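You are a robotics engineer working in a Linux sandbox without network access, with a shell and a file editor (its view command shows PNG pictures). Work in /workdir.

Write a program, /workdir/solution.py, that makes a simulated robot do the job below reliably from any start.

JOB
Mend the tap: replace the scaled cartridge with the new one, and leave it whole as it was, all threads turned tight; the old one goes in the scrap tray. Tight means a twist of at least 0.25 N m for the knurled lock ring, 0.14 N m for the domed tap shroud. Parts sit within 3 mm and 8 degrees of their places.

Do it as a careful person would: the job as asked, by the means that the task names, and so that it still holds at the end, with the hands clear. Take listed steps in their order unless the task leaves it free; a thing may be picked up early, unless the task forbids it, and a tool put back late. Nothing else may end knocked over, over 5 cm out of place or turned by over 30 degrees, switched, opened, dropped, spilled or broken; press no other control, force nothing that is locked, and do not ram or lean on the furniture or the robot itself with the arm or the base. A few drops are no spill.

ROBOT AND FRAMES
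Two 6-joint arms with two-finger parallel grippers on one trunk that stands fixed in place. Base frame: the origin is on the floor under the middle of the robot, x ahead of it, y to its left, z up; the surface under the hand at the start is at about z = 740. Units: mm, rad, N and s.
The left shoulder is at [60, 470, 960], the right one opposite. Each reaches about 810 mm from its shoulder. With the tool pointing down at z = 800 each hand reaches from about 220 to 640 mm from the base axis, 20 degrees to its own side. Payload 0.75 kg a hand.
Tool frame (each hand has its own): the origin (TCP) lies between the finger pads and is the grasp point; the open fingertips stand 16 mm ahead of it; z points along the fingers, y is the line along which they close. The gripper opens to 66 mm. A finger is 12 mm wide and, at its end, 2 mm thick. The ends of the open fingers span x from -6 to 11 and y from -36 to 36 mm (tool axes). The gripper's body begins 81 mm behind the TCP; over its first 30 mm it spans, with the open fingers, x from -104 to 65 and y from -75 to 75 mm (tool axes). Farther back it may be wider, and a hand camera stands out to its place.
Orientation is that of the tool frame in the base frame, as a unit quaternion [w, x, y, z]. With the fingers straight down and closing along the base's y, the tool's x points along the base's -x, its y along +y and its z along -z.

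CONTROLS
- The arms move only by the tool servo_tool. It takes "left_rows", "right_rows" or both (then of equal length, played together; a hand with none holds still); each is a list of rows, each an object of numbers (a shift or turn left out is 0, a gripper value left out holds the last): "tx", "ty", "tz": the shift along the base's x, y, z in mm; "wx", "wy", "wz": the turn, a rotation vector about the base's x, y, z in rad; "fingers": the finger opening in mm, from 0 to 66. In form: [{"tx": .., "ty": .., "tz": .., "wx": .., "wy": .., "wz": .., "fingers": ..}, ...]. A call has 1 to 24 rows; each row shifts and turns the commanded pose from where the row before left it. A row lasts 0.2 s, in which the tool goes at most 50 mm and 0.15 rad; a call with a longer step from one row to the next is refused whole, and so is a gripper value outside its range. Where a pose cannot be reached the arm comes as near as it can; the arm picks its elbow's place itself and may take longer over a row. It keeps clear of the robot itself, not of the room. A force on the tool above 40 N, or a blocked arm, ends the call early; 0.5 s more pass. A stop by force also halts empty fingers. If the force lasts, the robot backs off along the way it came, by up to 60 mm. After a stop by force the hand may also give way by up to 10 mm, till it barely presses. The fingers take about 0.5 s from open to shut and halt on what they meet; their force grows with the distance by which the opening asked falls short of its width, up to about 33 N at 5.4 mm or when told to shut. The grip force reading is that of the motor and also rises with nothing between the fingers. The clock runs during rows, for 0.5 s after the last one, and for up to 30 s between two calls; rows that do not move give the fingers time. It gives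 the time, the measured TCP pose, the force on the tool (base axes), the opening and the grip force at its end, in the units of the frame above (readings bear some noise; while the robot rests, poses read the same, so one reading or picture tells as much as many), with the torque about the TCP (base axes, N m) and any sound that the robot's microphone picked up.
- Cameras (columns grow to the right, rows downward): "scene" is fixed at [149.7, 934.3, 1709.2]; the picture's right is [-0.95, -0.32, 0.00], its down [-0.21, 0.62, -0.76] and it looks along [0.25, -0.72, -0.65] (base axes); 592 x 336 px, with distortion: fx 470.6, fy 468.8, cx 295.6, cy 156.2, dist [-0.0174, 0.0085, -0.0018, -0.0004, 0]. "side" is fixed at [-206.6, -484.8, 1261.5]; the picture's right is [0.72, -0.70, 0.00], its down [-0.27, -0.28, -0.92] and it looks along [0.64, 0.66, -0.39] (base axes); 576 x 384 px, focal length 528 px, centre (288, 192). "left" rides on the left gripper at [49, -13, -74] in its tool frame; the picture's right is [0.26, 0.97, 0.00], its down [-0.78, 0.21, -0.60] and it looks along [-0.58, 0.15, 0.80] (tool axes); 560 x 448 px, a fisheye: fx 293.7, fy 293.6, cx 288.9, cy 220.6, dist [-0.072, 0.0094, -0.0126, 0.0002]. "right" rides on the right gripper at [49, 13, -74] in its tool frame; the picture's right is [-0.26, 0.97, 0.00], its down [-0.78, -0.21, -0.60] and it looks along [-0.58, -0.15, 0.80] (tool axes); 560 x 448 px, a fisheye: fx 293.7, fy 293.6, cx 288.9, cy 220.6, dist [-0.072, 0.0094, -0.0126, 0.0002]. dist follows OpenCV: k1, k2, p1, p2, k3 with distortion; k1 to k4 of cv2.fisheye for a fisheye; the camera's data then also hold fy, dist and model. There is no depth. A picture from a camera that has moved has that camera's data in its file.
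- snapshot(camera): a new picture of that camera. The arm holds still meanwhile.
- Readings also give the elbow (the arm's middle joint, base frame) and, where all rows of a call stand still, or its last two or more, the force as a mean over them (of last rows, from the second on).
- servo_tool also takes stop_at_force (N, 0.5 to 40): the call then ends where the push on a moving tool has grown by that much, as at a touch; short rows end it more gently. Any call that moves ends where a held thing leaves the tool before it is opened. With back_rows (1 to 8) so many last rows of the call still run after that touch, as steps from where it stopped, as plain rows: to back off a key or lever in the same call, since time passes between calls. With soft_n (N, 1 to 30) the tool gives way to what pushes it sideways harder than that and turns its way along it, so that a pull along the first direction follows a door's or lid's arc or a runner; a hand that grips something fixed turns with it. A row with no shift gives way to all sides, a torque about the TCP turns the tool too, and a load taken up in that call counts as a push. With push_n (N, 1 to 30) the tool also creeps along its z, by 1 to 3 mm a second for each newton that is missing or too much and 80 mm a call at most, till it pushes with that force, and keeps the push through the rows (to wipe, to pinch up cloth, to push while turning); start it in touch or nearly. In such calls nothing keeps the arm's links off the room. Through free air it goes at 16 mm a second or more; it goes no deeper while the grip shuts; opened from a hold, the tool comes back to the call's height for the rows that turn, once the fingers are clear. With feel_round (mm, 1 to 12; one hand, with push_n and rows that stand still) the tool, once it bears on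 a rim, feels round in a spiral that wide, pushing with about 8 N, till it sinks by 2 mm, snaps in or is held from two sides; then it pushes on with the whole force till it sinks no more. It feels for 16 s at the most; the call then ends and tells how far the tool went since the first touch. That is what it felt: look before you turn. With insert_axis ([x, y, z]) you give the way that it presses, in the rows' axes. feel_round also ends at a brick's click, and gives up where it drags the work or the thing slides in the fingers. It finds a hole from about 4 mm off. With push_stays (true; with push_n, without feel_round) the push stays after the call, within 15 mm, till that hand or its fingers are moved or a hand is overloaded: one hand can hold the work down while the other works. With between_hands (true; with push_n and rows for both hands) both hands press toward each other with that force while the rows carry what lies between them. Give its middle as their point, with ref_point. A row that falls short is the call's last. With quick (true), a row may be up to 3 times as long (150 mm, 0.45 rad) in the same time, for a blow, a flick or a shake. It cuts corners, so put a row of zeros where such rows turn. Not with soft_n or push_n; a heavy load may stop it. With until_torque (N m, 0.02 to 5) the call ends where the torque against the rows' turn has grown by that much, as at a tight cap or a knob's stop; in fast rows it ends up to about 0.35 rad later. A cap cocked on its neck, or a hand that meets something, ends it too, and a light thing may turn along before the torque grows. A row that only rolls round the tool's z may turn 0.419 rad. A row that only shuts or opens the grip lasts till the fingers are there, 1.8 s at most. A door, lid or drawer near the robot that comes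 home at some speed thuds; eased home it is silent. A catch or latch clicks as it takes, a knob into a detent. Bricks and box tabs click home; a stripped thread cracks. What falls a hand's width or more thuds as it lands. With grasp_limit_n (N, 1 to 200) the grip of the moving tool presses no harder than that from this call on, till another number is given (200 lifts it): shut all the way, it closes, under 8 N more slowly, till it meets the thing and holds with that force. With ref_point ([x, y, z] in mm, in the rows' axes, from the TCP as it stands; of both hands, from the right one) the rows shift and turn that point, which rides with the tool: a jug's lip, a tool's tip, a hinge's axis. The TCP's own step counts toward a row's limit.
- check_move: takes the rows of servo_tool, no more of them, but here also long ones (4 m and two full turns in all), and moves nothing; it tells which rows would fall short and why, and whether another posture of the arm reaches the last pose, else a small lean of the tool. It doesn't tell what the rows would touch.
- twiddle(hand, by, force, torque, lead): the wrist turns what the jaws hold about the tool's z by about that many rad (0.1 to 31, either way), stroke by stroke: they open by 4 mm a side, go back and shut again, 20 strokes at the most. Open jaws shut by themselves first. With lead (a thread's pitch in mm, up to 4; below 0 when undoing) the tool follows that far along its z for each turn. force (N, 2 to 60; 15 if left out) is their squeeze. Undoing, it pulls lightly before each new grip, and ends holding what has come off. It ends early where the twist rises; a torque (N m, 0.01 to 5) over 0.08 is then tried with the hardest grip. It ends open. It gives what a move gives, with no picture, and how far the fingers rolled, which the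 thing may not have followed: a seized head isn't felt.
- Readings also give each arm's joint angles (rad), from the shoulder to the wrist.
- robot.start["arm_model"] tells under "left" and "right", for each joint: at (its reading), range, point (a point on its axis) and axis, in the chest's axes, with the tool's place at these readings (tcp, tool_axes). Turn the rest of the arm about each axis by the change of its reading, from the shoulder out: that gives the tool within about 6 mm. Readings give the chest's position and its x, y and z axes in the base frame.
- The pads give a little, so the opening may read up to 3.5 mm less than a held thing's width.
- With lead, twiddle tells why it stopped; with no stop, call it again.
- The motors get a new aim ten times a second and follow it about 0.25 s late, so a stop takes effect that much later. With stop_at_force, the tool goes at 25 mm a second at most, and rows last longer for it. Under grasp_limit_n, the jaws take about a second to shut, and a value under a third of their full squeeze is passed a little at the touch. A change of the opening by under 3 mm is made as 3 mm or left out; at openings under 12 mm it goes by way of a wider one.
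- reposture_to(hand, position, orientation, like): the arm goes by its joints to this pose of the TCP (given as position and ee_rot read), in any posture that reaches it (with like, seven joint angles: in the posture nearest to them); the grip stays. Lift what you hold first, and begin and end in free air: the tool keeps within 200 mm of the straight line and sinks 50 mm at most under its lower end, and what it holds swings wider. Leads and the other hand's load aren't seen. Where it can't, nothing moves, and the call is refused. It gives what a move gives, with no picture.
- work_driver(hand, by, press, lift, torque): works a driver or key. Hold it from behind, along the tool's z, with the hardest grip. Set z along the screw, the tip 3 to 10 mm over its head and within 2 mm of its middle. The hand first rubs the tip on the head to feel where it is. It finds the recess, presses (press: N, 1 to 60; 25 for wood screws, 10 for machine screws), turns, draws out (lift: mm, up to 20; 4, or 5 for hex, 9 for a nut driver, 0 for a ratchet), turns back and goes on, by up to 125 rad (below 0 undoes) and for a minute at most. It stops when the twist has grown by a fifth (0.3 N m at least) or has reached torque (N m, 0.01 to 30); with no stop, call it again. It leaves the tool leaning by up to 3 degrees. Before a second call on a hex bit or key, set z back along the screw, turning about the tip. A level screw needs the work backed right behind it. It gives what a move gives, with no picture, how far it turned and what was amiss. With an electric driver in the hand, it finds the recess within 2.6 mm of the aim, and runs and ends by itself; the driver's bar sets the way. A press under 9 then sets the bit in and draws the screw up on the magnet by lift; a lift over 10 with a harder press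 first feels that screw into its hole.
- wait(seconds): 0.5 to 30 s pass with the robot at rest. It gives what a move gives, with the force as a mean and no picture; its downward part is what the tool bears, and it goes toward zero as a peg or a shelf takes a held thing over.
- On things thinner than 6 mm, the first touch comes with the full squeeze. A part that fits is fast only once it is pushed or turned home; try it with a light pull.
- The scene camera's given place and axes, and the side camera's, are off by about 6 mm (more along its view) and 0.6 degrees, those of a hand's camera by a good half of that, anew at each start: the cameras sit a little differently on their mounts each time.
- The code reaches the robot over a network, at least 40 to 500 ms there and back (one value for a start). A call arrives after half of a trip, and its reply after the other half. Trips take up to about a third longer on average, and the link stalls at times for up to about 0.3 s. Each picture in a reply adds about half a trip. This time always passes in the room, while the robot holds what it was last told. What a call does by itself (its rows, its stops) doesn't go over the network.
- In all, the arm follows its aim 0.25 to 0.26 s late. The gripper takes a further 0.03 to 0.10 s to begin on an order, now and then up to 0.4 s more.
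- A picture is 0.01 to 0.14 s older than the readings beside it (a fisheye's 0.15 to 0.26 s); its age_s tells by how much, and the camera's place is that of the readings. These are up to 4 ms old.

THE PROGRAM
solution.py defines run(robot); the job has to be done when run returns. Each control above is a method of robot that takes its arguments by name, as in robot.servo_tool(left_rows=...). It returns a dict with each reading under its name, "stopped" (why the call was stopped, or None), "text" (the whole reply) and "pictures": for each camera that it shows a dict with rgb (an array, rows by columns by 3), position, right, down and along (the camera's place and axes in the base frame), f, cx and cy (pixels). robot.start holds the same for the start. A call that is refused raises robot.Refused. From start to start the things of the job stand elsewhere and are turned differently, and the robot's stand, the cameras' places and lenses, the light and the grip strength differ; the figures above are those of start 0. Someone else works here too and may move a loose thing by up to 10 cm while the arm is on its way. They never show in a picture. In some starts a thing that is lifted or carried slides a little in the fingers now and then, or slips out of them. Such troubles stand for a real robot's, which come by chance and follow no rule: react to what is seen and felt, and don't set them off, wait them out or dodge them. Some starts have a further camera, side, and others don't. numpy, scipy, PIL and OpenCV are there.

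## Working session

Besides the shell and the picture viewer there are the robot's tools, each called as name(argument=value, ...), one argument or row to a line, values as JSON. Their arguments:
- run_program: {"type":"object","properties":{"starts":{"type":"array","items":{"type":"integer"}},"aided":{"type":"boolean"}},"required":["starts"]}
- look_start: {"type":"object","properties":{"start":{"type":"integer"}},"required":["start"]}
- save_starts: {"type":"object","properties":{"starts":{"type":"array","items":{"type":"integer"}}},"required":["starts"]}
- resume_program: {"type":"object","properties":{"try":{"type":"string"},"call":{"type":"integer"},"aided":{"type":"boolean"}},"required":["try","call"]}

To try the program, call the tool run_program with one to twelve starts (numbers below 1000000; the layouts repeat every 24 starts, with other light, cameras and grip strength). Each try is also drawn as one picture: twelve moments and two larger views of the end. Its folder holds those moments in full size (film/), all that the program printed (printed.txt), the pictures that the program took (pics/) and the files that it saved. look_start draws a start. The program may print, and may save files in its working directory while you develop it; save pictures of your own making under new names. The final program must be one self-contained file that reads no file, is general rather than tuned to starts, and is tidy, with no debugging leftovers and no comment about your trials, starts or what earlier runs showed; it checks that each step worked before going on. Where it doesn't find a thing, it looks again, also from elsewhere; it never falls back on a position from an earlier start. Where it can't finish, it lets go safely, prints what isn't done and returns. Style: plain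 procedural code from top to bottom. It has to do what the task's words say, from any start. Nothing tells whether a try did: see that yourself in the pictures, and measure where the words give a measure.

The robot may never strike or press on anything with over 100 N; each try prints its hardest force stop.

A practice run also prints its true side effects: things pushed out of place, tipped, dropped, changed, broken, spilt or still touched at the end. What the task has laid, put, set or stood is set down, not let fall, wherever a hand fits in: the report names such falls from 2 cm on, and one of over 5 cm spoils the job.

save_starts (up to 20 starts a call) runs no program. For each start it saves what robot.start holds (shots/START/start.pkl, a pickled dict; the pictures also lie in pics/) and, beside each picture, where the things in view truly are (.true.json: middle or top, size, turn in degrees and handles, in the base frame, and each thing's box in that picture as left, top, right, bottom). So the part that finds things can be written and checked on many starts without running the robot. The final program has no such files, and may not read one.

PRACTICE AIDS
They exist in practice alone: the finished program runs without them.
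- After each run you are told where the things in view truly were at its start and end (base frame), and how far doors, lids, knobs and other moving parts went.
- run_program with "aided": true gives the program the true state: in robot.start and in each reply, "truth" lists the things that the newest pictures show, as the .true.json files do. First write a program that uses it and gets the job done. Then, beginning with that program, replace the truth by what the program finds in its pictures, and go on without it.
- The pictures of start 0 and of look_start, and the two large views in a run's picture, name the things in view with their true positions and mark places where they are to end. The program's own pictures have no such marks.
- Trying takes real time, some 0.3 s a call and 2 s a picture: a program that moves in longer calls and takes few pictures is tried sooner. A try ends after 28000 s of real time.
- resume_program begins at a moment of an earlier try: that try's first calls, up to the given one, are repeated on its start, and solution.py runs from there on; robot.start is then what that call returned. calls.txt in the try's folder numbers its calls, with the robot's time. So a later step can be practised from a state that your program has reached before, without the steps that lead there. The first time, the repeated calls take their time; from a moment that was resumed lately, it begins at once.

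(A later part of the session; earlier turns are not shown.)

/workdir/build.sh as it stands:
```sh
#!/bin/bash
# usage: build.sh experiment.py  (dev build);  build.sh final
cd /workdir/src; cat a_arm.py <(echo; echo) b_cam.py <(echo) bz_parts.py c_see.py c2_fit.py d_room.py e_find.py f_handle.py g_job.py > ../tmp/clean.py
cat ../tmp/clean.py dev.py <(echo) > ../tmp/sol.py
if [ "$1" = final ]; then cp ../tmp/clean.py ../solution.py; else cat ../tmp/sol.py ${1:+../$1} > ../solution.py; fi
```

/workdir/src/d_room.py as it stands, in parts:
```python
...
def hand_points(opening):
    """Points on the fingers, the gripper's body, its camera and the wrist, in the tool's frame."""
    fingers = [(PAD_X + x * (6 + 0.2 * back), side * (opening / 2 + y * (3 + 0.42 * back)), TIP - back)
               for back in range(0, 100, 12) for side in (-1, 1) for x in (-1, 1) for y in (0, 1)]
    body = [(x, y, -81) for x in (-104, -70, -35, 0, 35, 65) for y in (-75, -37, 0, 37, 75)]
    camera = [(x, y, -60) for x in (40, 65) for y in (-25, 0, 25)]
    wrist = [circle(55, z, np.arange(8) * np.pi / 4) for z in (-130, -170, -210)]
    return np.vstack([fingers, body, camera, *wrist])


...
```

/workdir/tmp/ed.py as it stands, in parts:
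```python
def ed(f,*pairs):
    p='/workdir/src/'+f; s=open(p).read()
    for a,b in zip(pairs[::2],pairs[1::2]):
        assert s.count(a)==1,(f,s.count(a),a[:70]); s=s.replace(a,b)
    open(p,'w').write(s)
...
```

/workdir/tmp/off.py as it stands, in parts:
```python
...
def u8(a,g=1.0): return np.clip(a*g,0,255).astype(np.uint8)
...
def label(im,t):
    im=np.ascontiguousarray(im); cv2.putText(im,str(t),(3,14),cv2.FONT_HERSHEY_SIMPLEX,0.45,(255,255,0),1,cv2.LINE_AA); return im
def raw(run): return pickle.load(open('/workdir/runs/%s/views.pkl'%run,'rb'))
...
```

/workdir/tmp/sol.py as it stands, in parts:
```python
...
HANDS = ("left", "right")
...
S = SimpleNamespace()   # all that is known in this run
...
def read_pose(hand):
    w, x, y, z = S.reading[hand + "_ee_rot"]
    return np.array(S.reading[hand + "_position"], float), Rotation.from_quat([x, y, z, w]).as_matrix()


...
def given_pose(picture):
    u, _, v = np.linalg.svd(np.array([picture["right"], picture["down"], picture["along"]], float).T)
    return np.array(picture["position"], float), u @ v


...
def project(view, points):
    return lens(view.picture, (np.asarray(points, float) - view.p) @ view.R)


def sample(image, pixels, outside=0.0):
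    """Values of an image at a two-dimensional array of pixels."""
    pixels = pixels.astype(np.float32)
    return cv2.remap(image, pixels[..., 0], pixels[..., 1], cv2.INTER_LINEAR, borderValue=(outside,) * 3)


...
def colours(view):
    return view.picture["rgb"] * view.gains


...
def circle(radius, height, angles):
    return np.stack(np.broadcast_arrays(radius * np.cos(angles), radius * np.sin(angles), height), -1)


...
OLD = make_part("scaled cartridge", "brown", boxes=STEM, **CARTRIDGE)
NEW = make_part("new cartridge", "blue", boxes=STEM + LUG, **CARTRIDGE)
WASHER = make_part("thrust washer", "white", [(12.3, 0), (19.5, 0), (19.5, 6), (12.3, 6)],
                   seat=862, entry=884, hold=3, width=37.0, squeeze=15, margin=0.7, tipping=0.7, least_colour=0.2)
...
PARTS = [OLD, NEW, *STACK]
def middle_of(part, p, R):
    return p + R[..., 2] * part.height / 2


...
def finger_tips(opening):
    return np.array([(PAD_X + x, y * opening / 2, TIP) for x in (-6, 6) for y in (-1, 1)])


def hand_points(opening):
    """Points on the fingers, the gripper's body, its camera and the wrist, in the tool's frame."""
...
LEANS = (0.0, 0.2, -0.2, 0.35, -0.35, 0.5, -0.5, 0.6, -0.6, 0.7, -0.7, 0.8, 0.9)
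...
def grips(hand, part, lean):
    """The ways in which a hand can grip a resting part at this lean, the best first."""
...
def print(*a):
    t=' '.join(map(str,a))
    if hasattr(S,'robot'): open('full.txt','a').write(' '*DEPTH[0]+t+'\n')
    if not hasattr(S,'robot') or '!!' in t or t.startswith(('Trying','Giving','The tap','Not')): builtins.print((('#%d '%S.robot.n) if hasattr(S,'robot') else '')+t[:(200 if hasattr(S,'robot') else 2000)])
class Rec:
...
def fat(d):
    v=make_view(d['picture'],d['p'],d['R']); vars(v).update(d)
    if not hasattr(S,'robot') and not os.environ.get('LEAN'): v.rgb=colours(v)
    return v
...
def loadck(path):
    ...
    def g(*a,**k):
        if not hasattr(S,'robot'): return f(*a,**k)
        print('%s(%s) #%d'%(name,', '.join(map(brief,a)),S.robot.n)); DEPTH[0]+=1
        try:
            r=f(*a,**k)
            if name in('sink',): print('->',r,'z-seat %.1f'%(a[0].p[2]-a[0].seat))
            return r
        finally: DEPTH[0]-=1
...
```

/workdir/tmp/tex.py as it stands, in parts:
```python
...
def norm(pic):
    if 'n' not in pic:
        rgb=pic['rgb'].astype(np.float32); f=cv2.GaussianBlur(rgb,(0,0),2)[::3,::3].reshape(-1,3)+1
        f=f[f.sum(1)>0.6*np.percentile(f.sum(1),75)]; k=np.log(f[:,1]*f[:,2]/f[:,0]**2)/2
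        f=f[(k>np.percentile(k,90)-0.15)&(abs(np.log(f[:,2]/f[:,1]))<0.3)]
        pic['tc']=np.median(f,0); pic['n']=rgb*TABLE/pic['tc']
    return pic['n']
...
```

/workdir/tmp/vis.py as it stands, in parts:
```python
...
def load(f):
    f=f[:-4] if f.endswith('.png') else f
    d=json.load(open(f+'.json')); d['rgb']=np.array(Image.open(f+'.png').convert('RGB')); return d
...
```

View /workdir/tmp/g1.png

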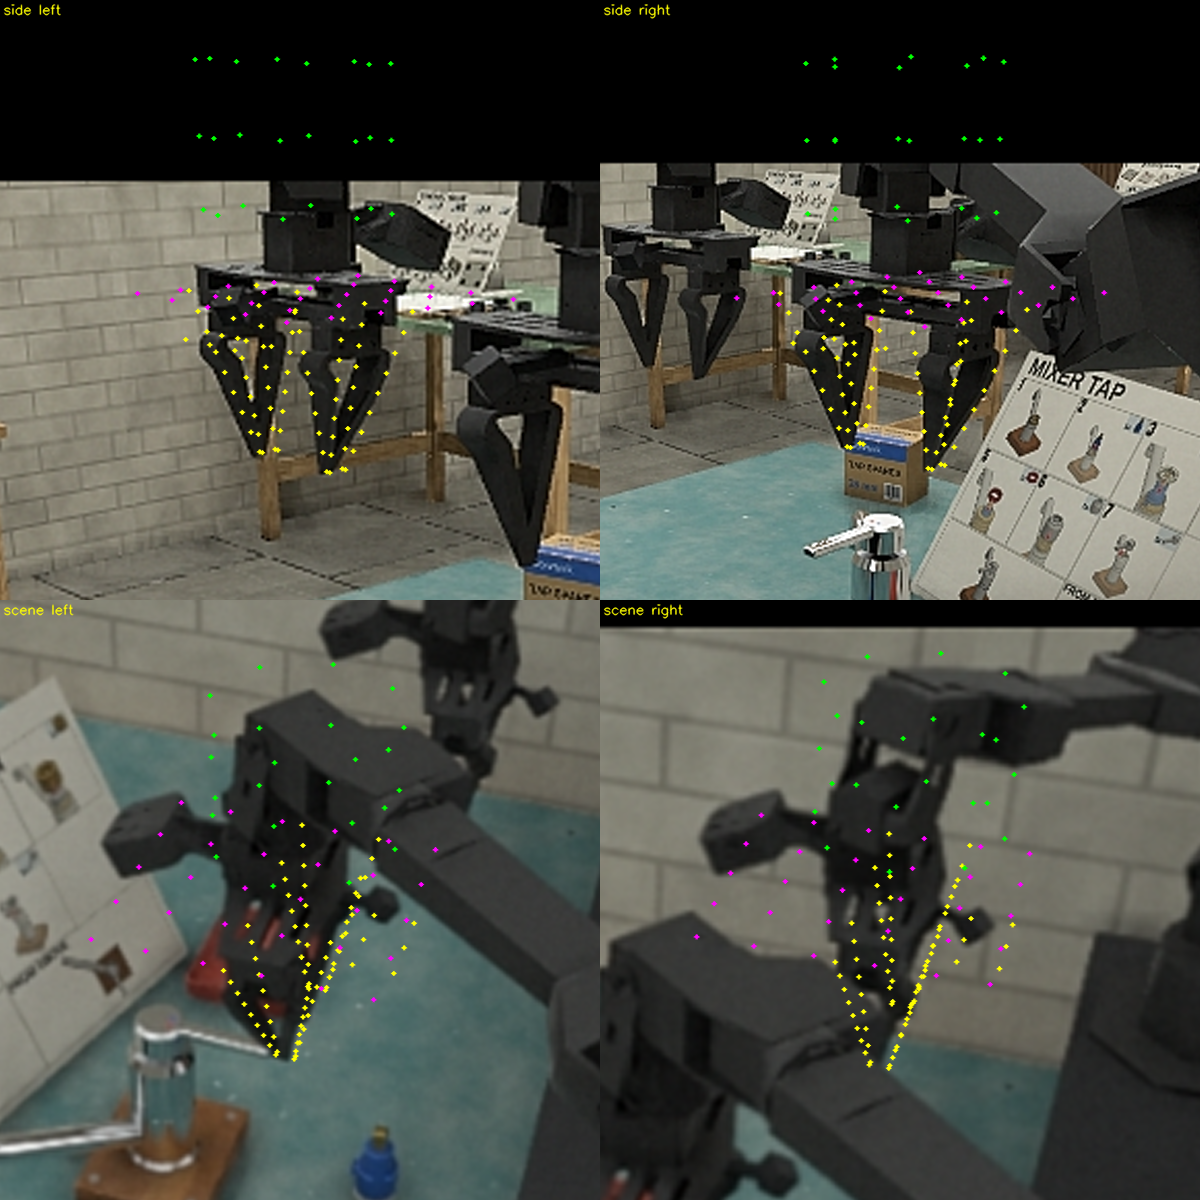

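```bash
cd /workdir/tmp && cat > g2.py <<'EOF'
from off import *
import pickle
def box(lo,hi):
    E=[]
    for ax in range(3):
        for a,b in product((0,1),(0,1)):
            s=np.array([lo,hi],float)[np.roll([0,a,b],ax),[0,1,2]]; e=s.copy(); e[ax]=hi[ax]; E.append((s,e))
    return E
B=[(box((-35,-75,-111),(35,75,-81)),(255,0,255)),(box((-104,-30,-140),(-45,30,-95)),(0,255,0)),(box((35,-28,-90),(65,28,-60)),(255,255,0))]
ims=[]
for n,cam,h in ((0,'side','left'),(0,'scene','left'),(3,'scene','right'),(5,'scene','left')):
    st=pickle.load(open('/workdir/shots/%d/start.pkl'%n,'rb'))
    pic=st['pictures'][cam]
    p,R=given_pose(pic); v=SimpleNamespace(picture=pic,p=p,R=R)
    S.reading=st; t,A=read_pose(h)
    c=project(v,t+A@[0,0,-80]); d=np.linalg.norm(t-p); half=pic['f']*150/d; size=600;k=size/2/half
    M=np.float32([[k,0,size/2-k*c[0]],[0,k,size/2-k*c[1]]]); im=cv2.warpAffine(u8((pic['rgb']/255.)**0.55*255),M,(size,size),flags=cv2.INTER_CUBIC)
    P=lambda q:tuple(np.int32((k*(project(v,t+A@q)-c)+size/2)*16))
    for E,col in B:
        for s,e in E: cv2.line(im,P(s),P(e),col,1,cv2.LINE_AA,4)
    for q in finger_tips(66): cv2.circle(im,P(q),32,(255,0,0),-1,cv2.LINE_AA,4)
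    ims.append(label(im,cam+' '+h))
Image.fromarray(np.vstack([np.hstack(ims[:2]),np.hstack(ims[2:])])).save('g1.png')
EOF
python3 g2.py
```

```text
(no output)
```

View /workdir/tmp/g1.png

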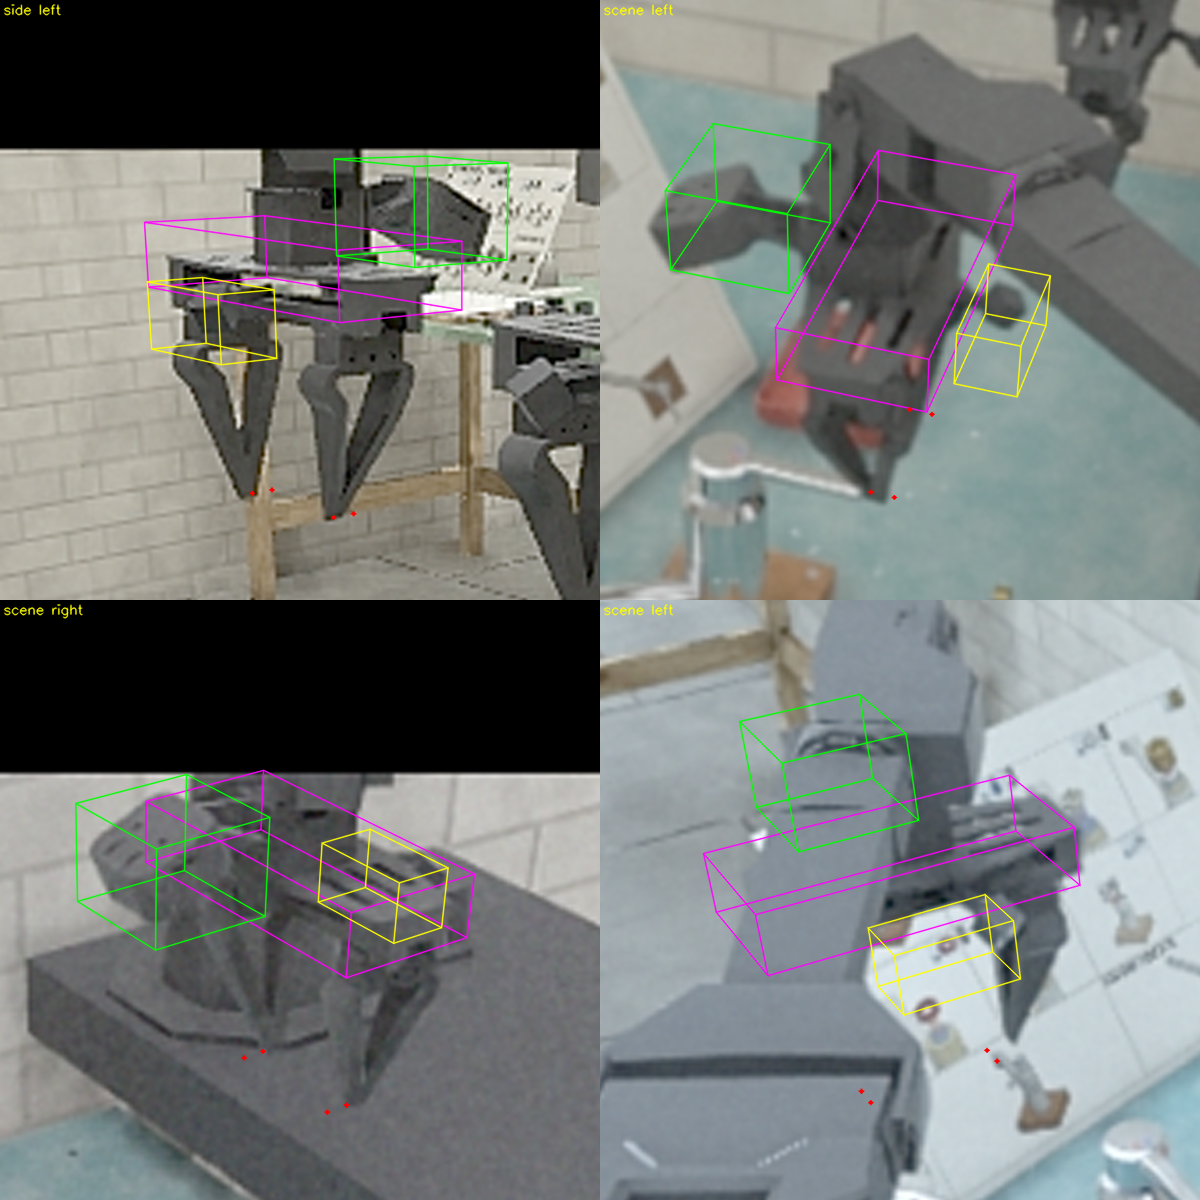

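```bash
cd /workdir/tmp && cat > g3.py <<'EOF'
from off import *
V=raw('035_start80')
ims=[]
for i in (5,60):
    v=fat(V[i]); t,A=v.tool; print(v.opening,v.tag)
    im=cv2.resize(u8((np.clip(v.rgb,0,255)/255.)**0.5*255),None,fx=1.5,fy=1.5,interpolation=cv2.INTER_CUBIC)
    pts=hand_points(v.opening)[:72]
    for q,u in zip(pts,project(v,t+pts@A.T)):
        cv2.circle(im,tuple(np.int32(u*1.5*16)),40,(255,255,0),-1,cv2.LINE_AA,4)
    ims.append(im)
Image.fromarray(np.hstack(ims)).save('g1.png')
EOF
python3 g3.py; grep -n "opening" ../src/c*.py ../src/b_cam.py
```

```text
65.8 search lever
66.1 inspect thrust washer
../src/b_cam.py:76:    view.hand, view.q, view.opening = hand, q, width_of(hand)
../src/b_cam.py:175:        gaps = [offset[1] + (axes @ ray)[1] * (TIP - offset[2]) / (axes @ ray)[2] - side * views[0].opening / 2
```

View /workdir/tmp/g1.png

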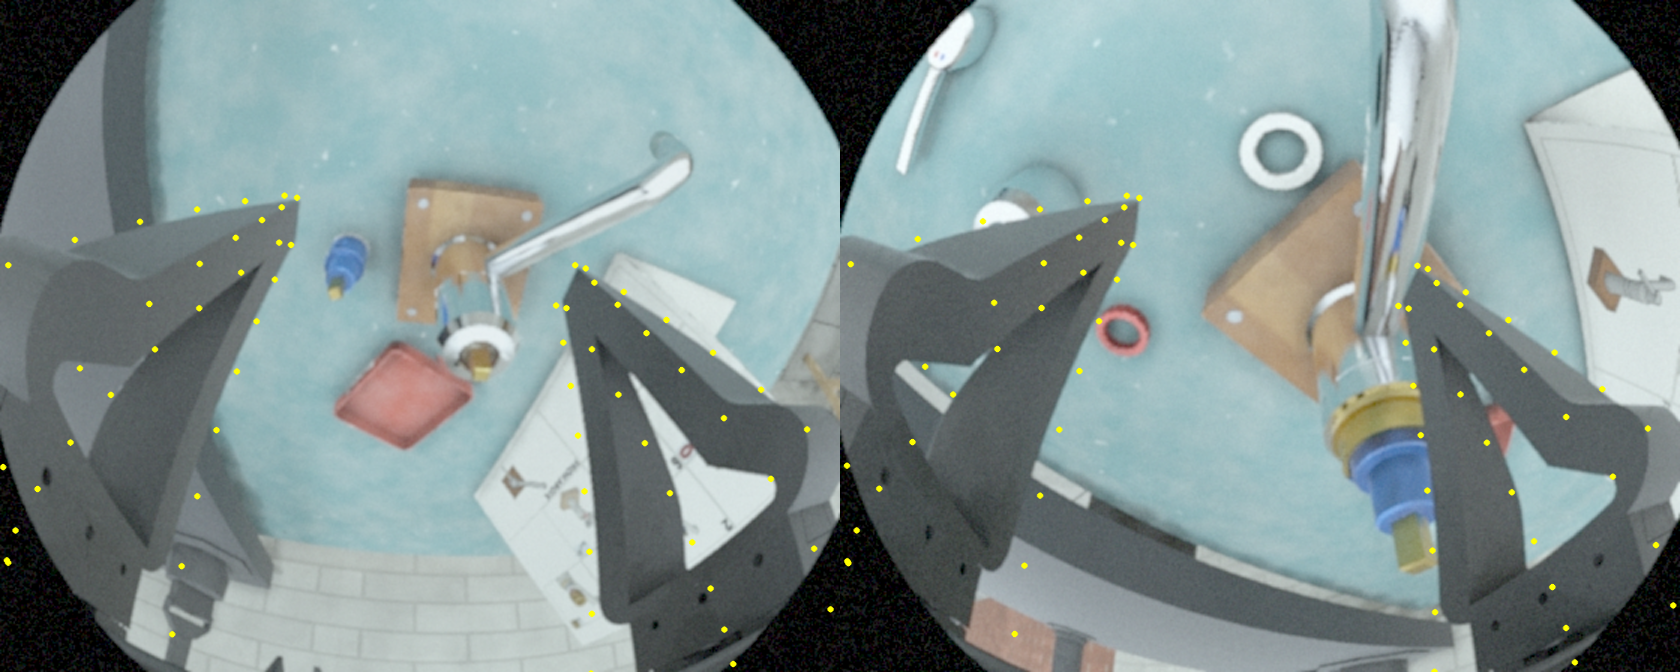

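```bash
cd /workdir/tmp && cat ed.py && python3 - <<'EOF'
from ed import *
ed('d_room.py','''    """Points on the fingers, the gripper's body, its camera and the wrist, in the tool's frame."""''','''    """Points on the fingers, their rail, the bracket and the camera beside it, and the wrist, in the tool's frame."""''',
'''    body = [(x, y, -81) for x in (-104, -70, -35, 0, 35, 65) for y in (-75, -37, 0, 37, 75)]
''','''    rail = [(x, y, -75) for x in (-35, 0, 35) for y in range(-75, 76, 25)]
    bracket = [(x, y, -92) for x in (-104, -80, -55) for y in (-30, 0, 30)]
''','[fingers, body, camera, *wrist]','[fingers, rail, bracket, camera, *wrist]')
EOF
cd .. && ./build.sh && cd tmp && cat > g4.py <<'EOF'
from off import *
import time
def state(run):
    ck=sorted(glob.glob('/workdir/runs/%s/ck_s*.pkl'%run),key=lambda s:int(s.split('_s')[-1][:-4]))[-1]
    S.light=1; loadck(ck); V=raw(run)
    for p in PARTS:
        p.p,p.R,p.place,_=V[-1]['parts'][p.name]
        if p.place=='lost': p.place='table'
    return V
if __name__=='__main__':
  for run,part in (('035_start80',WASHER),('035_start81',NEW),('035_start82',OLD)):
    state(run)
    print(run,[(p.name[:6],p.place,middle_of(p,p.p,p.R).round().tolist()) for p in PARTS],part.R[:,2])
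    for hand in HANDS:
        print(hand,[(l,[round(g.cost,1) for g in grips(hand,part,l)[:2]]) for l in LEANS])
EOF
python3 g4.py
```

```text
def ed(f,*pairs):
    p='/workdir/src/'+f; s=open(p).read()
    for a,b in zip(pairs[::2],pairs[1::2]):
        assert s.count(a)==1,(f,s.count(a),a[:70]); s=s.replace(a,b)
    open(p,'w').write(s)
def fn(f,name,new):
    import re
    p='/workdir/src/'+f; s=open(p).read()
    m=re.search(r'^def %s\(.*?(?=^\S|\Z)'%name,s[:],re.S|re.M)
    i=s.index('\ndef %s('%name)+1; m=re.search(r'^\S',s[s.index('\n',i)+1:],re.M); j=s.index('\n',i)+1+m.start() if m else len(s)
    open(p,'w').write(s[:i]+(new.strip('\n')+'\n\n\n' if new.strip() else '')+s[j:])
035_start80 [('scaled', 'table', [412.0, -58.0, 783.0]), ('new ca', 'tap', [461.0, 127.0, 865.0]), ('thrust', 'table', [494.0, 219.0, 743.0]), ('lock r', 'table', [545.0, 388.0, 754.0]), ('hot li', 'table', [351.0, 213.0, 744.0]), ('shroud', 'table', [381.0, 300.0, 764.0]), ('lever', 'table', [441.0, 417.0, 752.0])] [0. 0. 1.]
left [(0.0, []), (0.2, []), (-0.2, []), (0.35, []), (-0.35, []), (0.5, [np.float64(2.8)]), (-0.5, []), (0.6, [np.float64(3.1)]), (-0.6, []), (0.7, []), (-0.7, []), (0.8, []), (0.9, [])]
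right [(0.0, []), (0.2, []), (-0.2, []), (0.35, []), (-0.35, []), (0.5, []), (-0.5, []), (0.6, []), (-0.6, []), (0.7, []), (-0.7, []), (0.8, []), (0.9, [])]
035_start81 [('scaled', 'table', [493.0, -125.0, 783.0]), ('new ca', 'table', [403.0, 305.0, 757.0]), ('thrust', 'table', [389.0, 161.0, 743.0]), ('lock r', 'table', [422.0, 344.0, 754.0]), ('hot li', 'table', [477.0, 361.0, 745.0]), ('shroud', 'table', [372.0, 339.0, 764.0]), ('lever', 'table', [441.0, 267.0, 752.0])] [ 0.98  0.2  -0.01]
left [(0.0, []), (0.2, []), (-0.2, []), (0.35, []), (-0.35, []), (0.5, []), (-0.5, []), (0.6, []), (-0.6, []), (0.7, []), (-0.7, []), (0.8, []), (0.9, [])]
right [(0.0, []), (0.2, []), (-0.2, []), (0.35, []), (-0.35, []), (0.5, []), (-0.5, []), (0.6, []), (-0.6, []), (0.7, []), (-0.7, []), (0.8, []), (0.9, [])]
035_start82 [('scaled', 'table', [484.0, 10.0, 757.0]), ('new ca', 'table', [466.0, -22.0, 779.0]), ('thrust', 'table', [413.0, 253.0, 743.0]), ('lock r', 'table', [454.0, 380.0, 754.0]), ('hot li', 'table', [310.0, 220.0, 745.0]), ('shroud', 'table', [380.0, 300.0, 764.0]), ('lever', 'table', [453.0, 565.0, 752.0])] [ 0.93 -0.38  0.01]
left [(0.0, []), (0.2, []), (-0.2, []), (0.35, []), (-0.35, []), (0.5, []), (-0.5, []), (0.6, []), (-0.6, []), (0.7, []), (-0.7, []), (0.8, []), (0.9, [])]
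right [(0.0, []), (0.2, []), (-0.2, []), (0.35, []), (-0.35, []), (0.5, []), (-0.5, []), (0.6, []), (-0.6, []), (0.7, []), (-0.7, []), (0.8, []), (0.9, [])]
```

```bash
cd /workdir/tmp && cat t13.py; grep -h '!!' ../runs/035_start8*/full.txt | cut -c1-100 | uniq | head -70
```

```text
from off import *
loadck('/workdir/runs/028_start59/ck_s7.pkl'); S.working='left'
def pick_up(part,grip): 
    global G; G=grip
def set_down(hand,goal):
    global PL; PL=best_placing(hand,PART,G.held,G.width,goal)
import off; off.pick_up=pick_up; off.set_down=set_down
def rest(part,xy,R): part.R=R; part.p=at(xy,floor_under(xy))-at(R[:2,2]*part.height/2,(part.hull@R[2]).min())
rng=np.random.default_rng(int(sys.argv[2]))
PART=byname(sys.argv[1]); N=int(sys.argv[3])
if PART is LEVER: ways=[np.eye(3), turn([np.pi, 0, 0]),turn([0, 0.147, 0]) @ turn([np.pi / 2, 0, 0]),turn([0, 0.147, 0]) @ turn([-np.pi / 2, 0, 0])]
elif PART in (OLD,NEW): ways=[turn([0,np.pi/2,0])]
elif PART in (WASHER,LIMIT): ways=[np.eye(3)]
else: ways=[np.eye(3), turn([np.pi, 0, 0]),turn([0,np.pi/2,0])]
bad=0;n=0; t=time.time()
while n<N:
    xy=S.axis+(spots_for(PART)[0][:2]-S.axis)*rng.uniform(0,0.8)+rng.normal(0,50,2); k=rng.integers(len(ways)); yaw=rng.uniform(0,6.28)
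    rest(PART,xy,about_z(yaw)@ways[k])
    if room(PART.p+PART.hull@PART.R.T,np.array([p for p in obstacles(PART) if not(p[2]==14 and apart(p,S.axis)>70)]))<-0.5: continue
    n+=1
    try: ferry(PART,spots_for(PART)); a=PL.R@G.held[1][:,2]; print('ok ',(xy-S.axis).round(),k,'%.1f'%yaw,brief(G),'w',G.width,'tilt after %.2f'%np.arccos(a[2]),'bar z %.2f'%(PL.R@G.held[1][:,0])[2])
    except Trouble as e: bad+=1; print('BAD',(xy-S.axis).round(),k,'%.1f'%yaw,e)
print(bad,n,time.time()-t)
  !! drop lever [-10. 286. 101.]
!!  at table [-20. 291.  12.] tilt 0 0
  !! drop hot limi [-17.  13. 189.]
!!  at table [-110.   86.    4.] tilt 0 180
 !! drop thrust w [-58. 153.  99.]
!!  at table [33. 92.  3.] tilt 0 180
!!  at table [32. 92.  3.] tilt 0 180
  !! drop lever [ -8. 132. 133.]
!!  at table [-36. 119.  12.] tilt 0 0
  !! drop lock rin [-39. 134. 107.]
!!  at table [-55. 196.  14.] tilt 179 None
  !! drop thrust w [-86.  11. 102.]
!!  at table [-88.  13.   3.] tilt 0 None
 !! drop new cart [-43.  81.  99.]
!!  at table [-74. 158.  17.] tilt 91 1
!!  at table [-74. 158.  17.] tilt 90 1
!!  at table [-74. 158.  17.] tilt 91 1
!!  at table [-74. 158.  17.] tilt 90 1
  !! drop lever [-19. 435. 103.]
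!!  at table [-15. 437.  12.] tilt 0 0
  !! drop thrust w [-55. 125. 113.]
!!  at table [-55. 125.   3.] tilt 0 0
  !! drop scaled c [-38. -45. 146.]
!!  at table [  16. -118.   17.] tilt 89 90
!!  at table [  16. -118.   17.] tilt 90 90
!!  at table [  16. -118.   17.] tilt 89 90
  !! drop shroud [-81. 124. 109.]
!!  at table [-100.  134.   24.] tilt 0 0
   !! drop scaled c [ -39. -233.  101.]
!!  at table [  16. -232.   21.] tilt 90 90
 !! drop shroud [ -3.   4. 185.]
!!  at tap [ -2.  13. 146.] tilt 28 29
  !! drop thrust w [-13. 201. 104.]
!!  at table [-13. 201.   3.] tilt 0 0
  !! drop scaled c [-53. -54.  97.]
!!  at table [ -42. -129.   17.] tilt 90 90
   !!  at table [   6. -267.   43.] tilt 0 0
 !! drop shroud [-41.  80.  99.]
!!  at table [-40. 196.  27.] tilt 89 90
   !!  at table [-85. 166.  24.] tilt 0 0
 !! drop lever [ -7. 245. 101.]
!!  at table [-92. 378.  12.] tilt 0 0
  !! drop shroud [-12.  21. 195.]
!!  at table [ -74. -194.   26.] tilt 89 90
  !! drop hot limi [-40.  68. 120.]
!!  at table [-38. 128.   4.] tilt 0 0
   !! drop new cart [-47. -18. 145.]
!!  at table [-46. -18.  67.] tilt 0 0
!!  at table [-141.   71.   39.] tilt 0 0
   !!  at table [-101.  162.   27.] tilt 91 90
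 !! drop lock rin [ -2.  87. 128.]
!!  at table [ 19. 161.  14.] tilt 179 0
   !!  at table [-39. 200.  24.] tilt 90 90
   !!  at table [-39. 199.  14.] tilt 0 0
  !! drop shroud [-23.  47. 190.]
```

```bash
cd /workdir && cat src/c_see.py src/c2_fit.py
```

```text
# ---------------------------------------------------------------- the tap's block and the tray
BLOCK_TOP = 768.0
BLOCK_HALF = np.array([54, 64])
SCREWS = np.array([[42, 52, 0], [42, -52, 0], [-42, 52, 0], [-42, -52, 0]])
TRAY_RIM, TRAY_FLOOR = 762.0, 744.0
TRAY_HALF = np.array([65, 55])


def ramp(value, low, high):
    return np.clip((value - low) / (high - low), 0, 1)


def likeness(view, colour):
    """For each pixel how much it looks like this colour."""
    if colour not in view.maps:
        r, g, b = np.moveaxis(np.log((blur(colours(view), 0.8) + 8) / 153), -1, 0)
        warm, yellow = r - g, g - b
        grey = ramp(warm, -0.25, -0.17) * ramp(warm, 0.06, -0.02) * ramp(abs(yellow + 0.03), 0.14, 0.08)
        view.maps[colour] = dict(
            red=ramp(warm, 0.3, 0.45) * ramp(yellow, 0.22, 0.14),
            blue=ramp(yellow, -0.2, -0.35),
            brass=ramp(yellow, 0.08, 0.18) * ramp(yellow - 1.5 * warm, 0.2, 0.35),
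            brown=(ramp(yellow - 0.3 * warm, 0.03, 0.1) * ramp(warm, -0.15, -0.03)
                   * ramp(yellow - 1.5 * warm, 0.45, 0.3)),
            white=np.maximum(grey * ramp(g, 0.0, 0.2), ramp(r, 0.05, 0.15) * ramp(b, 0.15, 0.3)),
            chrome=np.maximum(grey * ramp(g, -1.0, -0.7), ramp(r, 0.0, 0.1) * ramp(b, 0.15, 0.3)))[colour]
    return view.maps[colour]


def plan(view, image, centre, z, half, grain):
    """An image of a view as seen from above on a level plane, with x along the rows and y along the columns."""
    steps = np.arange(-half, half + grain / 2, grain)
    points = np.stack(np.broadcast_arrays(centre[0] + steps[:, None], centre[1] + steps, z), -1)
    ahead = (points - view.p) @ view.R[:, 2] > 0.35 * np.linalg.norm(points - view.p, axis=2)
    return sample(image, project(view, points)) * ahead


def colour_plan(views, colour, centre, z, half, grain):
    """The share of the views of each cell of a plan in which it has this colour."""
    found = sum(plan(view, likeness(view, colour) * unhidden(view), centre, z, half, grain) for view in views)
    return found / np.maximum(sum(plan(view, unhidden(view), centre, z, half, grain) for view in views), 1)


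def peak(score, centre, grain):
    """Where a plan's score is highest, finer than its grain, and how high."""
    i, j = np.clip(np.unravel_index(score.argmax(), score.shape), 1, np.array(score.shape) - 2)
    fine = [np.clip((s[2] - s[0]) / (2 * (2 * s[1] - s[0] - s[2]) + 1e-9), -1, 1)
            for s in (score[i - 1:i + 2, j], score[i, j - 1:j + 2])]
    return np.asarray(centre[:2]) + (np.array([i, j]) + fine - (np.array(score.shape) - 1) / 2) * grain, score[i, j]


def ring_mean(image, inner, outer, grain):
    """For each cell of a plan the mean over a ring round it."""
    steps = np.arange(-int(outer / grain) - 1, int(outer / grain) + 2) * grain
    radius = np.hypot(steps[:, None], steps)
    kernel = np.clip(np.minimum(radius - inner if inner else outer, outer - radius) / grain + 0.5, 0, 1)
    return cv2.filter2D(image.astype(np.float32), -1, kernel / kernel.sum(), borderType=cv2.BORDER_CONSTANT)


def shifted(image, offset, grain):
    """A plan in which each cell holds what lies at this offset from it."""
    matrix = np.float32([[1, 0, -offset[1] / grain], [0, 1, -offset[0] / grain]])
    return cv2.warpAffine(image, matrix, image.shape[::-1])


def find_block(views):
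    """Roughly where the tap's wooden block stands, or None."""
    centre = (440, 100)
    xy, score = peak(ring_mean(colour_plan(views, "brown", centre, BLOCK_TOP, 279, 3), 25, 66, 3), centre, 3)
    return xy if score > 0.3 else None


def find_tap(views, near):
    """The tap's axis and its turn (but for a half turn), from the four screws of its block, or None."""
    def screw_marks(view, centre, half, grain):
        blue, wood = (plan(view, image, centre, BLOCK_TOP + 0.5, half, grain)
                      for image in (colours(view)[..., 2], likeness(view, "brown")))
        pale = ring_mean(blue, 0, 3.5, grain) - ring_mean(blue, 4.5, 7, grain)
        return np.clip(pale / 80, 0, None) * (ring_mean(wood, 6, 8.5, grain) > 0.75)

    marks = sum(screw_marks(view, near, 110, 1) for view in views)
    tries = [(*peak(sum(np.sqrt(shifted(marks, about_z(yaw) @ screw, 1)) for screw in SCREWS), near, 1), yaw)
             for yaw in np.arange(-np.pi / 2, np.pi / 2, 0.03)]
    axis, _, yaw = max(tries, key=lambda found: found[1])
    seen, model = [], []
    for screw in SCREWS:
        expected = axis + (about_z(yaw) @ screw)[:2]
        for view in views:
            marks = screw_marks(view, expected, 13, 0.25)
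            place, score = peak(marks, expected, 0.25)
            if score > 0.5 and apart(place, expected) < 3 and cv2.erode(marks, np.ones((5, 5))).max() > 0.75 * score:
                seen.append(place)
                model.append(screw)
    if len({tuple(screw) for screw in model}) < 3:
        return None
    fit = robust_fit(lambda x: (x[:2] + (model @ about_z(x[2] / 1000).T)[:, :2] - seen).ravel(), lambda x: 0 * x,
                     [*axis, yaw * 1000], (1, 0.5, 0.3))
    return fit[:2], fit[2] / 1000


def find_tray(views):
    """The middle and the turn of the red tray, or None."""
    centre, half = np.array([450, 0]), 400
    red = (colour_plan(views, "red", centre, TRAY_RIM - 4, half, 2) > 0.5).astype(np.uint8)
    red = cv2.morphologyEx(red, cv2.MORPH_OPEN, np.ones((3, 3)))
    for contour in cv2.findContours(red, cv2.RETR_EXTERNAL, cv2.CHAIN_APPROX_SIMPLE)[0]:
        corners = cv2.boxPoints(cv2.minAreaRect(contour))[:, ::-1] * 2 + centre - half
        sides = sorted([corners[1] - corners[0], corners[2] - corners[1]], key=np.linalg.norm, reverse=True)
        if np.all(abs(np.linalg.norm(sides, axis=1) - 2 * TRAY_HALF) < 16):
            return corners.mean(0), bearing(sides[0])
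    return None


def lies_on(xy, middle, yaw, half):
    return np.all(abs((at(xy, 0) - at(middle, 0)) @ about_z(yaw))[:2] < half)


def floor_under(xy):
    """The height of the block, the tray's floor or the table."""
    if lies_on(xy, S.axis, S.yaw, BLOCK_HALF):
        return BLOCK_TOP
    return TRAY_FLOOR if S.tray and lies_on(xy, *S.tray, TRAY_HALF) else TABLE


# ---------------------------------------------------------------- fitting a part to pictures
def unhidden(view):
    """Where the fingers, which are dark and reach in from below, leave the picture free."""
    if "free" not in view.maps:
        dark = (blur(colours(view), 1.5).max(2) < 78).astype(np.uint8)
        labels = cv2.connectedComponents(cv2.morphologyEx(dark, cv2.MORPH_OPEN, np.ones((21, 21))))[1]
        fingers = np.isin(labels, labels[-1][labels[-1] > 0]).astype(np.uint8)
        fingers = cv2.dilate(fingers, np.ones((31, 31))) & dark
        view.maps["free"] = 1 - cv2.dilate(fingers, np.ones((7, 7))).astype(np.float32)
    return view.maps["free"]


def edge_map(view, sigma):
    """For each pixel the strength of an edge and twice the angle of its normal, as a vector."""
    if sigma not in view.maps:
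        level = blur(colours(view) / 150, sigma)
        gx, gy = (cv2.Scharr(level, -1, *order, scale=sigma / 32) for order in ((1, 0), (0, 1)))
        strength = np.sqrt((gx ** 2 + gy ** 2).sum(2)) + 1e-6
        scale = strength * (cv2.dilate(strength, np.ones((2 * int(2 * sigma) + 1,) * 2)) + 0.025)
        doubled = np.dstack([(gx ** 2 - gy ** 2).sum(2), 2 * (gx * gy).sum(2)])
        view.maps[sigma] = doubled * (unhidden(view) / scale)[..., None]
    return view.maps[sigma]


def evidence(part, views, p, R, sigma):
    """For each of some similar poses the share of the part's edges that the views show, and the share of its colour."""
    p, R = np.reshape(p, (-1, 3)), np.reshape(R, (-1, 3, 3))
    middle, axes = p.mean(0), R[0]
    found, total = np.zeros((2, len(p))), np.full((2, 1), 1e-6)
    for view in views:
        points, tangents, skin, area = outline(part, (view.p - middle) @ axes, 2.0 if sigma < 1.5 else 4.0)
        ends = [project(view, middle + (points + side * tangents) @ axes.T) for side in (-0.5, 0.5)]
        du, dv = (ends[1] - ends[0]).T
        length = np.hypot(du, dv) + 1e-6
        at_edges, at_skin = (project(view, p[:, None] + local @ R.transpose(0, 2, 1)) for local in (points, skin))
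        edges = sample(edge_map(view, sigma), at_edges)
        colour = sample(likeness(view, part.colour) * unhidden(view), at_skin)
        found += edges[..., 0] @ ((dv * dv - du * du) / length) - edges[..., 1] @ (2 * du * dv / length), colour @ area
        total[0] += length @ sample(unhidden(view) * 0.7 + 0.3, ends[0][None], 0.3)[0]
        total[1] += area.sum()
    return found / total


def refine(part, views, p, R, spread, frame=np.eye(3), sigmas=(2, 2, 2, 1, 1, 1, 1, 1, 1, 1)):
    """The best pose near this one, and its shares. The spread is of shifts and turns about the middle, in a frame."""
    chance = np.random.default_rng(0)
    mean, covariance = np.zeros(6), np.diag(np.square(spread))
    for sigma in sigmas:
        tries = np.vstack([mean, chance.multivariate_normal(mean, covariance, 250)])
        axes = Rotation.from_rotvec(tries[:, 3:] @ frame.T).as_matrix() @ R
        places = middle_of(part, p, R) + tries[:, :3] @ frame.T - axes[..., 2] * part.height / 2
        edges, colour = evidence(part, views, places, axes, sigma)
        score = edges + 0.1 * (sigma - 1) * colour - 0.005 * ((tries / (np.array(spread) + 1e-9)) ** 2).sum(1)
        best = tries[np.argsort(score)[-25:]]
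        covariance = 0.25 * covariance + 0.75 * (best - mean).T @ (best - mean) / len(best)
        mean = best.mean(0)
    return SimpleNamespace(p=places[0], R=axes[0], edges=edges[0], colour=colour[0], score=edges[0] + 0.25 * colour[0])


def best_fit(part, views, guesses, spread, frame=np.eye(3), keep=4):
    """The best pose from some guesses, each of which is a list of places with one set of axes."""
    rough = []
    for places, R in guesses:
        edges, colour = evidence(part, views, places, R, 3)
        rough.append((max(edges + 0.3 * colour), places[np.argmax(edges + 0.3 * colour)], R))
    rough.sort(key=lambda guess: -guess[0])
    return max((refine(part, views, p, R, spread, frame) for _, p, R in rough[:keep]), key=lambda fit: fit.score)


def grid(x, y, z, step=2.0):
    """Shifts by up to so much along three axes."""
    shifts = [np.arange(-(reach // step), reach // step + 1) * step for reach in (x, y, z)]
    return np.stack(np.meshgrid(*shifts), -1).reshape(-1, 3)


def stances(part):
    """Axes with which a part may come to rest, lying or leaning."""
    if part is LEVER:
        ways = [np.eye(3), turn([np.pi, 0, 0])]
        ways += [turn([0, 0.147, 0]) @ turn([side * np.pi / 2, 0, 0]) for side in (-1, 1)]
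        return [about_z(yaw) @ way for way in ways for yaw in np.arange(0, 6.28, 0.13)]
    last = np.pi / 2 if part in (WASHER, LIMIT) else 2.0 if part in (OLD, NEW) else np.pi
    return [about_z(yaw) @ turn([0, tilt, 0]) for tilt in np.arange(0, last + 0.01, np.pi / 8)
            for yaw in spaced(0, 2 * np.pi, 0.25 / (np.sin(tilt) + 0.01))]


def fit_resting(part, views, xy, reach):
    """How a part lies, if it rests anyhow near this point."""
    middles = at(xy, 0) + grid(reach, reach, 0, 3.0)
    middles[:, 2] = [floor_under(middle) for middle in middles]
    guesses = [(middles - at(R[:2, 2] * part.height / 2, (part.hull @ R[2]).min()), R) for R in stances(part)]
    return best_fit(part, views, guesses, [2, 2, 2, 0.12, 0.12, 0.15], keep=8)
```

```bash
cd /workdir/tmp && cat > g5.py <<'EOF'
from off import *
S.light=1; loadck('/workdir/runs/035_start87/ck_s1.pkl')
V=raw('035_start87')
idx=[i for i,v in enumerate(V) if v['tag'].startswith('search')][:12]
print([(i,V[i]['tag']) for i in idx])
ims=[]
for i in idx[1:7]:
    v=fat(V[i]); im=u8(colours(v)).copy()
    u=project(v,np.array([204,464,766.])); cv2.circle(im,tuple(np.int32(u)),25,(255,0,255),1)
    for x in (160,180,200):
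      for y in range(-200,700,20):
        for z,c in ((740,(255,255,0)),):
            u=project(v,np.array([x,y,z])); cv2.circle(im,tuple(np.int32(u)),1,c,-1)
    ims.append(label(im,i))
Image.fromarray(np.vstack([np.hstack(ims[:3]),np.hstack(ims[3:])])).save('g1.png')
EOF
python3 g5.py
```

```text
[(5, 'search shroud'), (6, 'search shroud'), (7, 'search shroud'), (8, 'search shroud'), (9, 'search shroud'), (10, 'search shroud'), (23, 'search shroud'), (24, 'search shroud'), (25, 'search shroud'), (26, 'search shroud'), (42, 'search shroud'), (43, 'search shroud')]
```

View /workdir/tmp/g1.png

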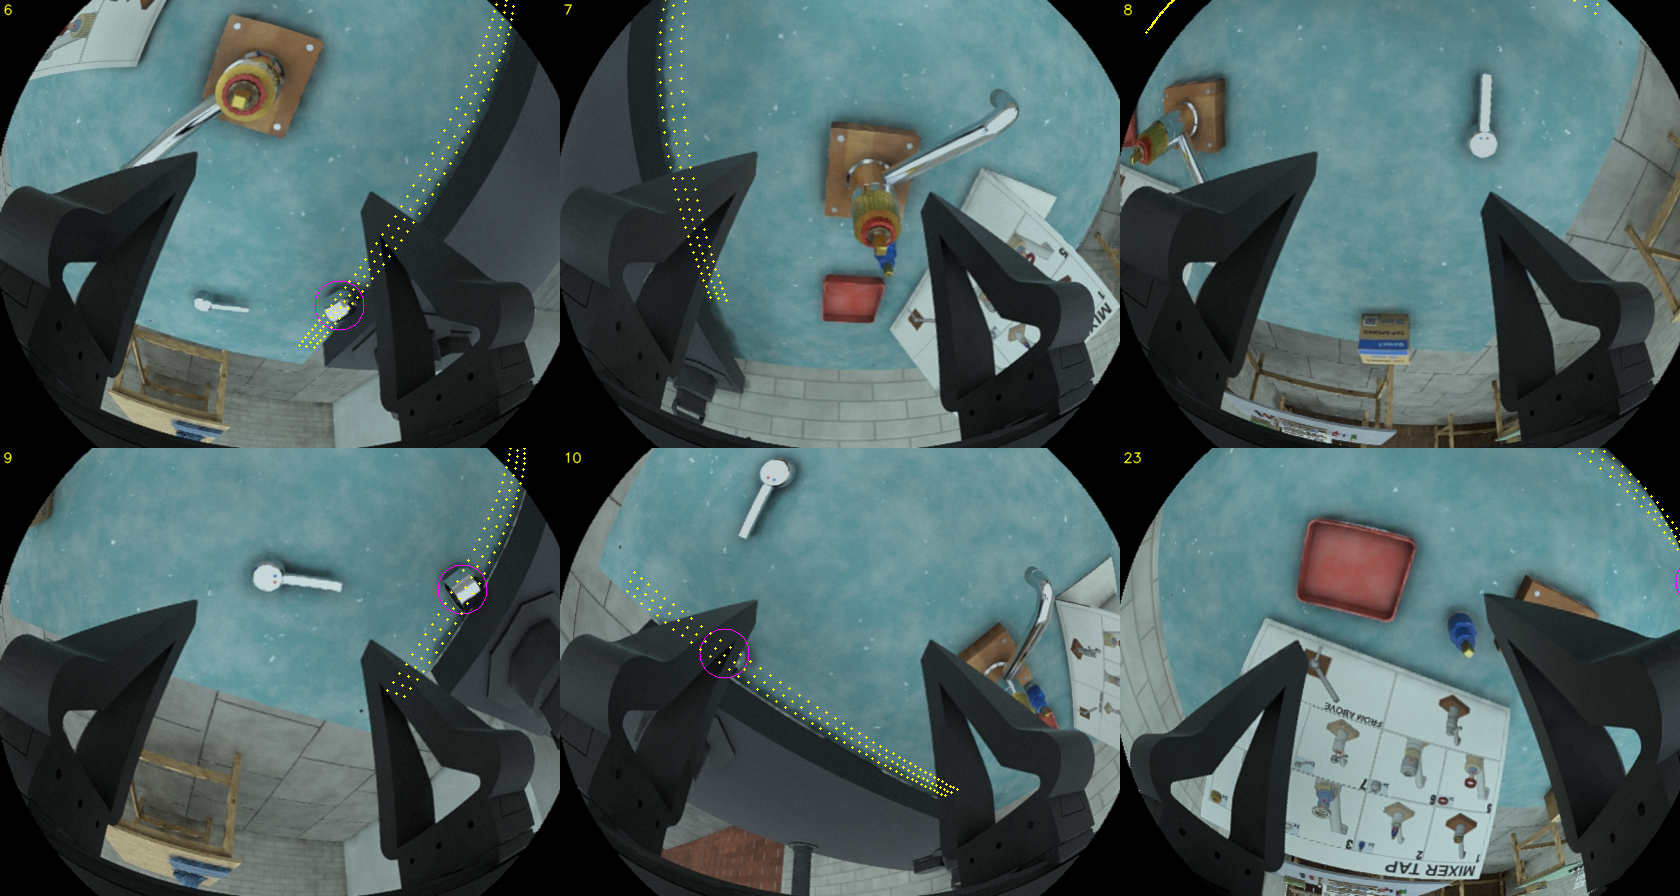

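```bash
cd /workdir/tmp && cat > g6.py <<'EOF'
from off import *
S.light=1; loadck('/workdir/runs/035_start87/ck_s1.pkl')
V=raw('035_start87')
ims=[]
# intensity along a line x=const as function of (x,z): show edge energy map
xs=np.arange(130,230,1.); zs=np.arange(720,900,1.)
tot=0; maps=[]
for i,ys in ((6,(50,300)),(7,(100,350)),(9,(520,600)),(10,(0,400))):
    v=fat(V[i]); g=np.log(colours(v).mean(2)+10).astype(np.float32)
    X,Z=np.meshgrid(xs,zs[::-1]); acc=0
    for y in np.linspace(*ys,20):
        acc=acc+sample(g,project(v,np.dstack([X,np.full(X.shape,y),Z])))/20
    maps.append(acc); print(v.p)
    ims.append(cv2.resize(u8((acc-3)*150),None,fx=4,fy=4))
im=np.hstack(ims); im=np.dstack([im]*3)
for k in range(4):
    for x in range(140,230,20): cv2.putText(im,str(x),(k*400+(x-130)*4,715),0,0.4,(255,255,0)); cv2.line(im,(k*400+(x-130)*4,0),(k*400+(x-130)*4,720),(90,90,0))
for z in range(740,900,20): cv2.putText(im,str(z),(0,(899-z)*4),0,0.4,(255,255,0)); cv2.line(im,(0,(899-z)*4),(1600,(899-z)*4),(90,90,0))
Image.fromarray(im).save('g1.png'); print(S.shoulder,S.errors)
EOF
python3 g6.py
```

```text
[ 447.31   75.48 1098.75]
[ 416.95  307.24 1097.24]
[ 469.81  445.77 1096.73]
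[ 490.    483.36 1102.34]
{'left': array([ 60., 470., 960.]), 'right': array([  60., -470.,  960.])} {'left': array([ -0.32,   3.82,  -2.25,  38.39,  11.41, -34.17,   6.52,   1.34,  -3.69,  -4.03,  -4.25,  -0.49,  -0.  ,  -0.  ,   0.8 ,  -3.26,  -0.94,   0.  ]), 'right': array([ -9.22,  -5.47,   5.84, -13.09,  19.07,  26.92,  -1.29,   6.04,   3.14,   2.6 ,  -1.29,  -1.48,  -7.67,   0.07,  -0.91,  -2.91,   1.9 ,  -0.02])}
```

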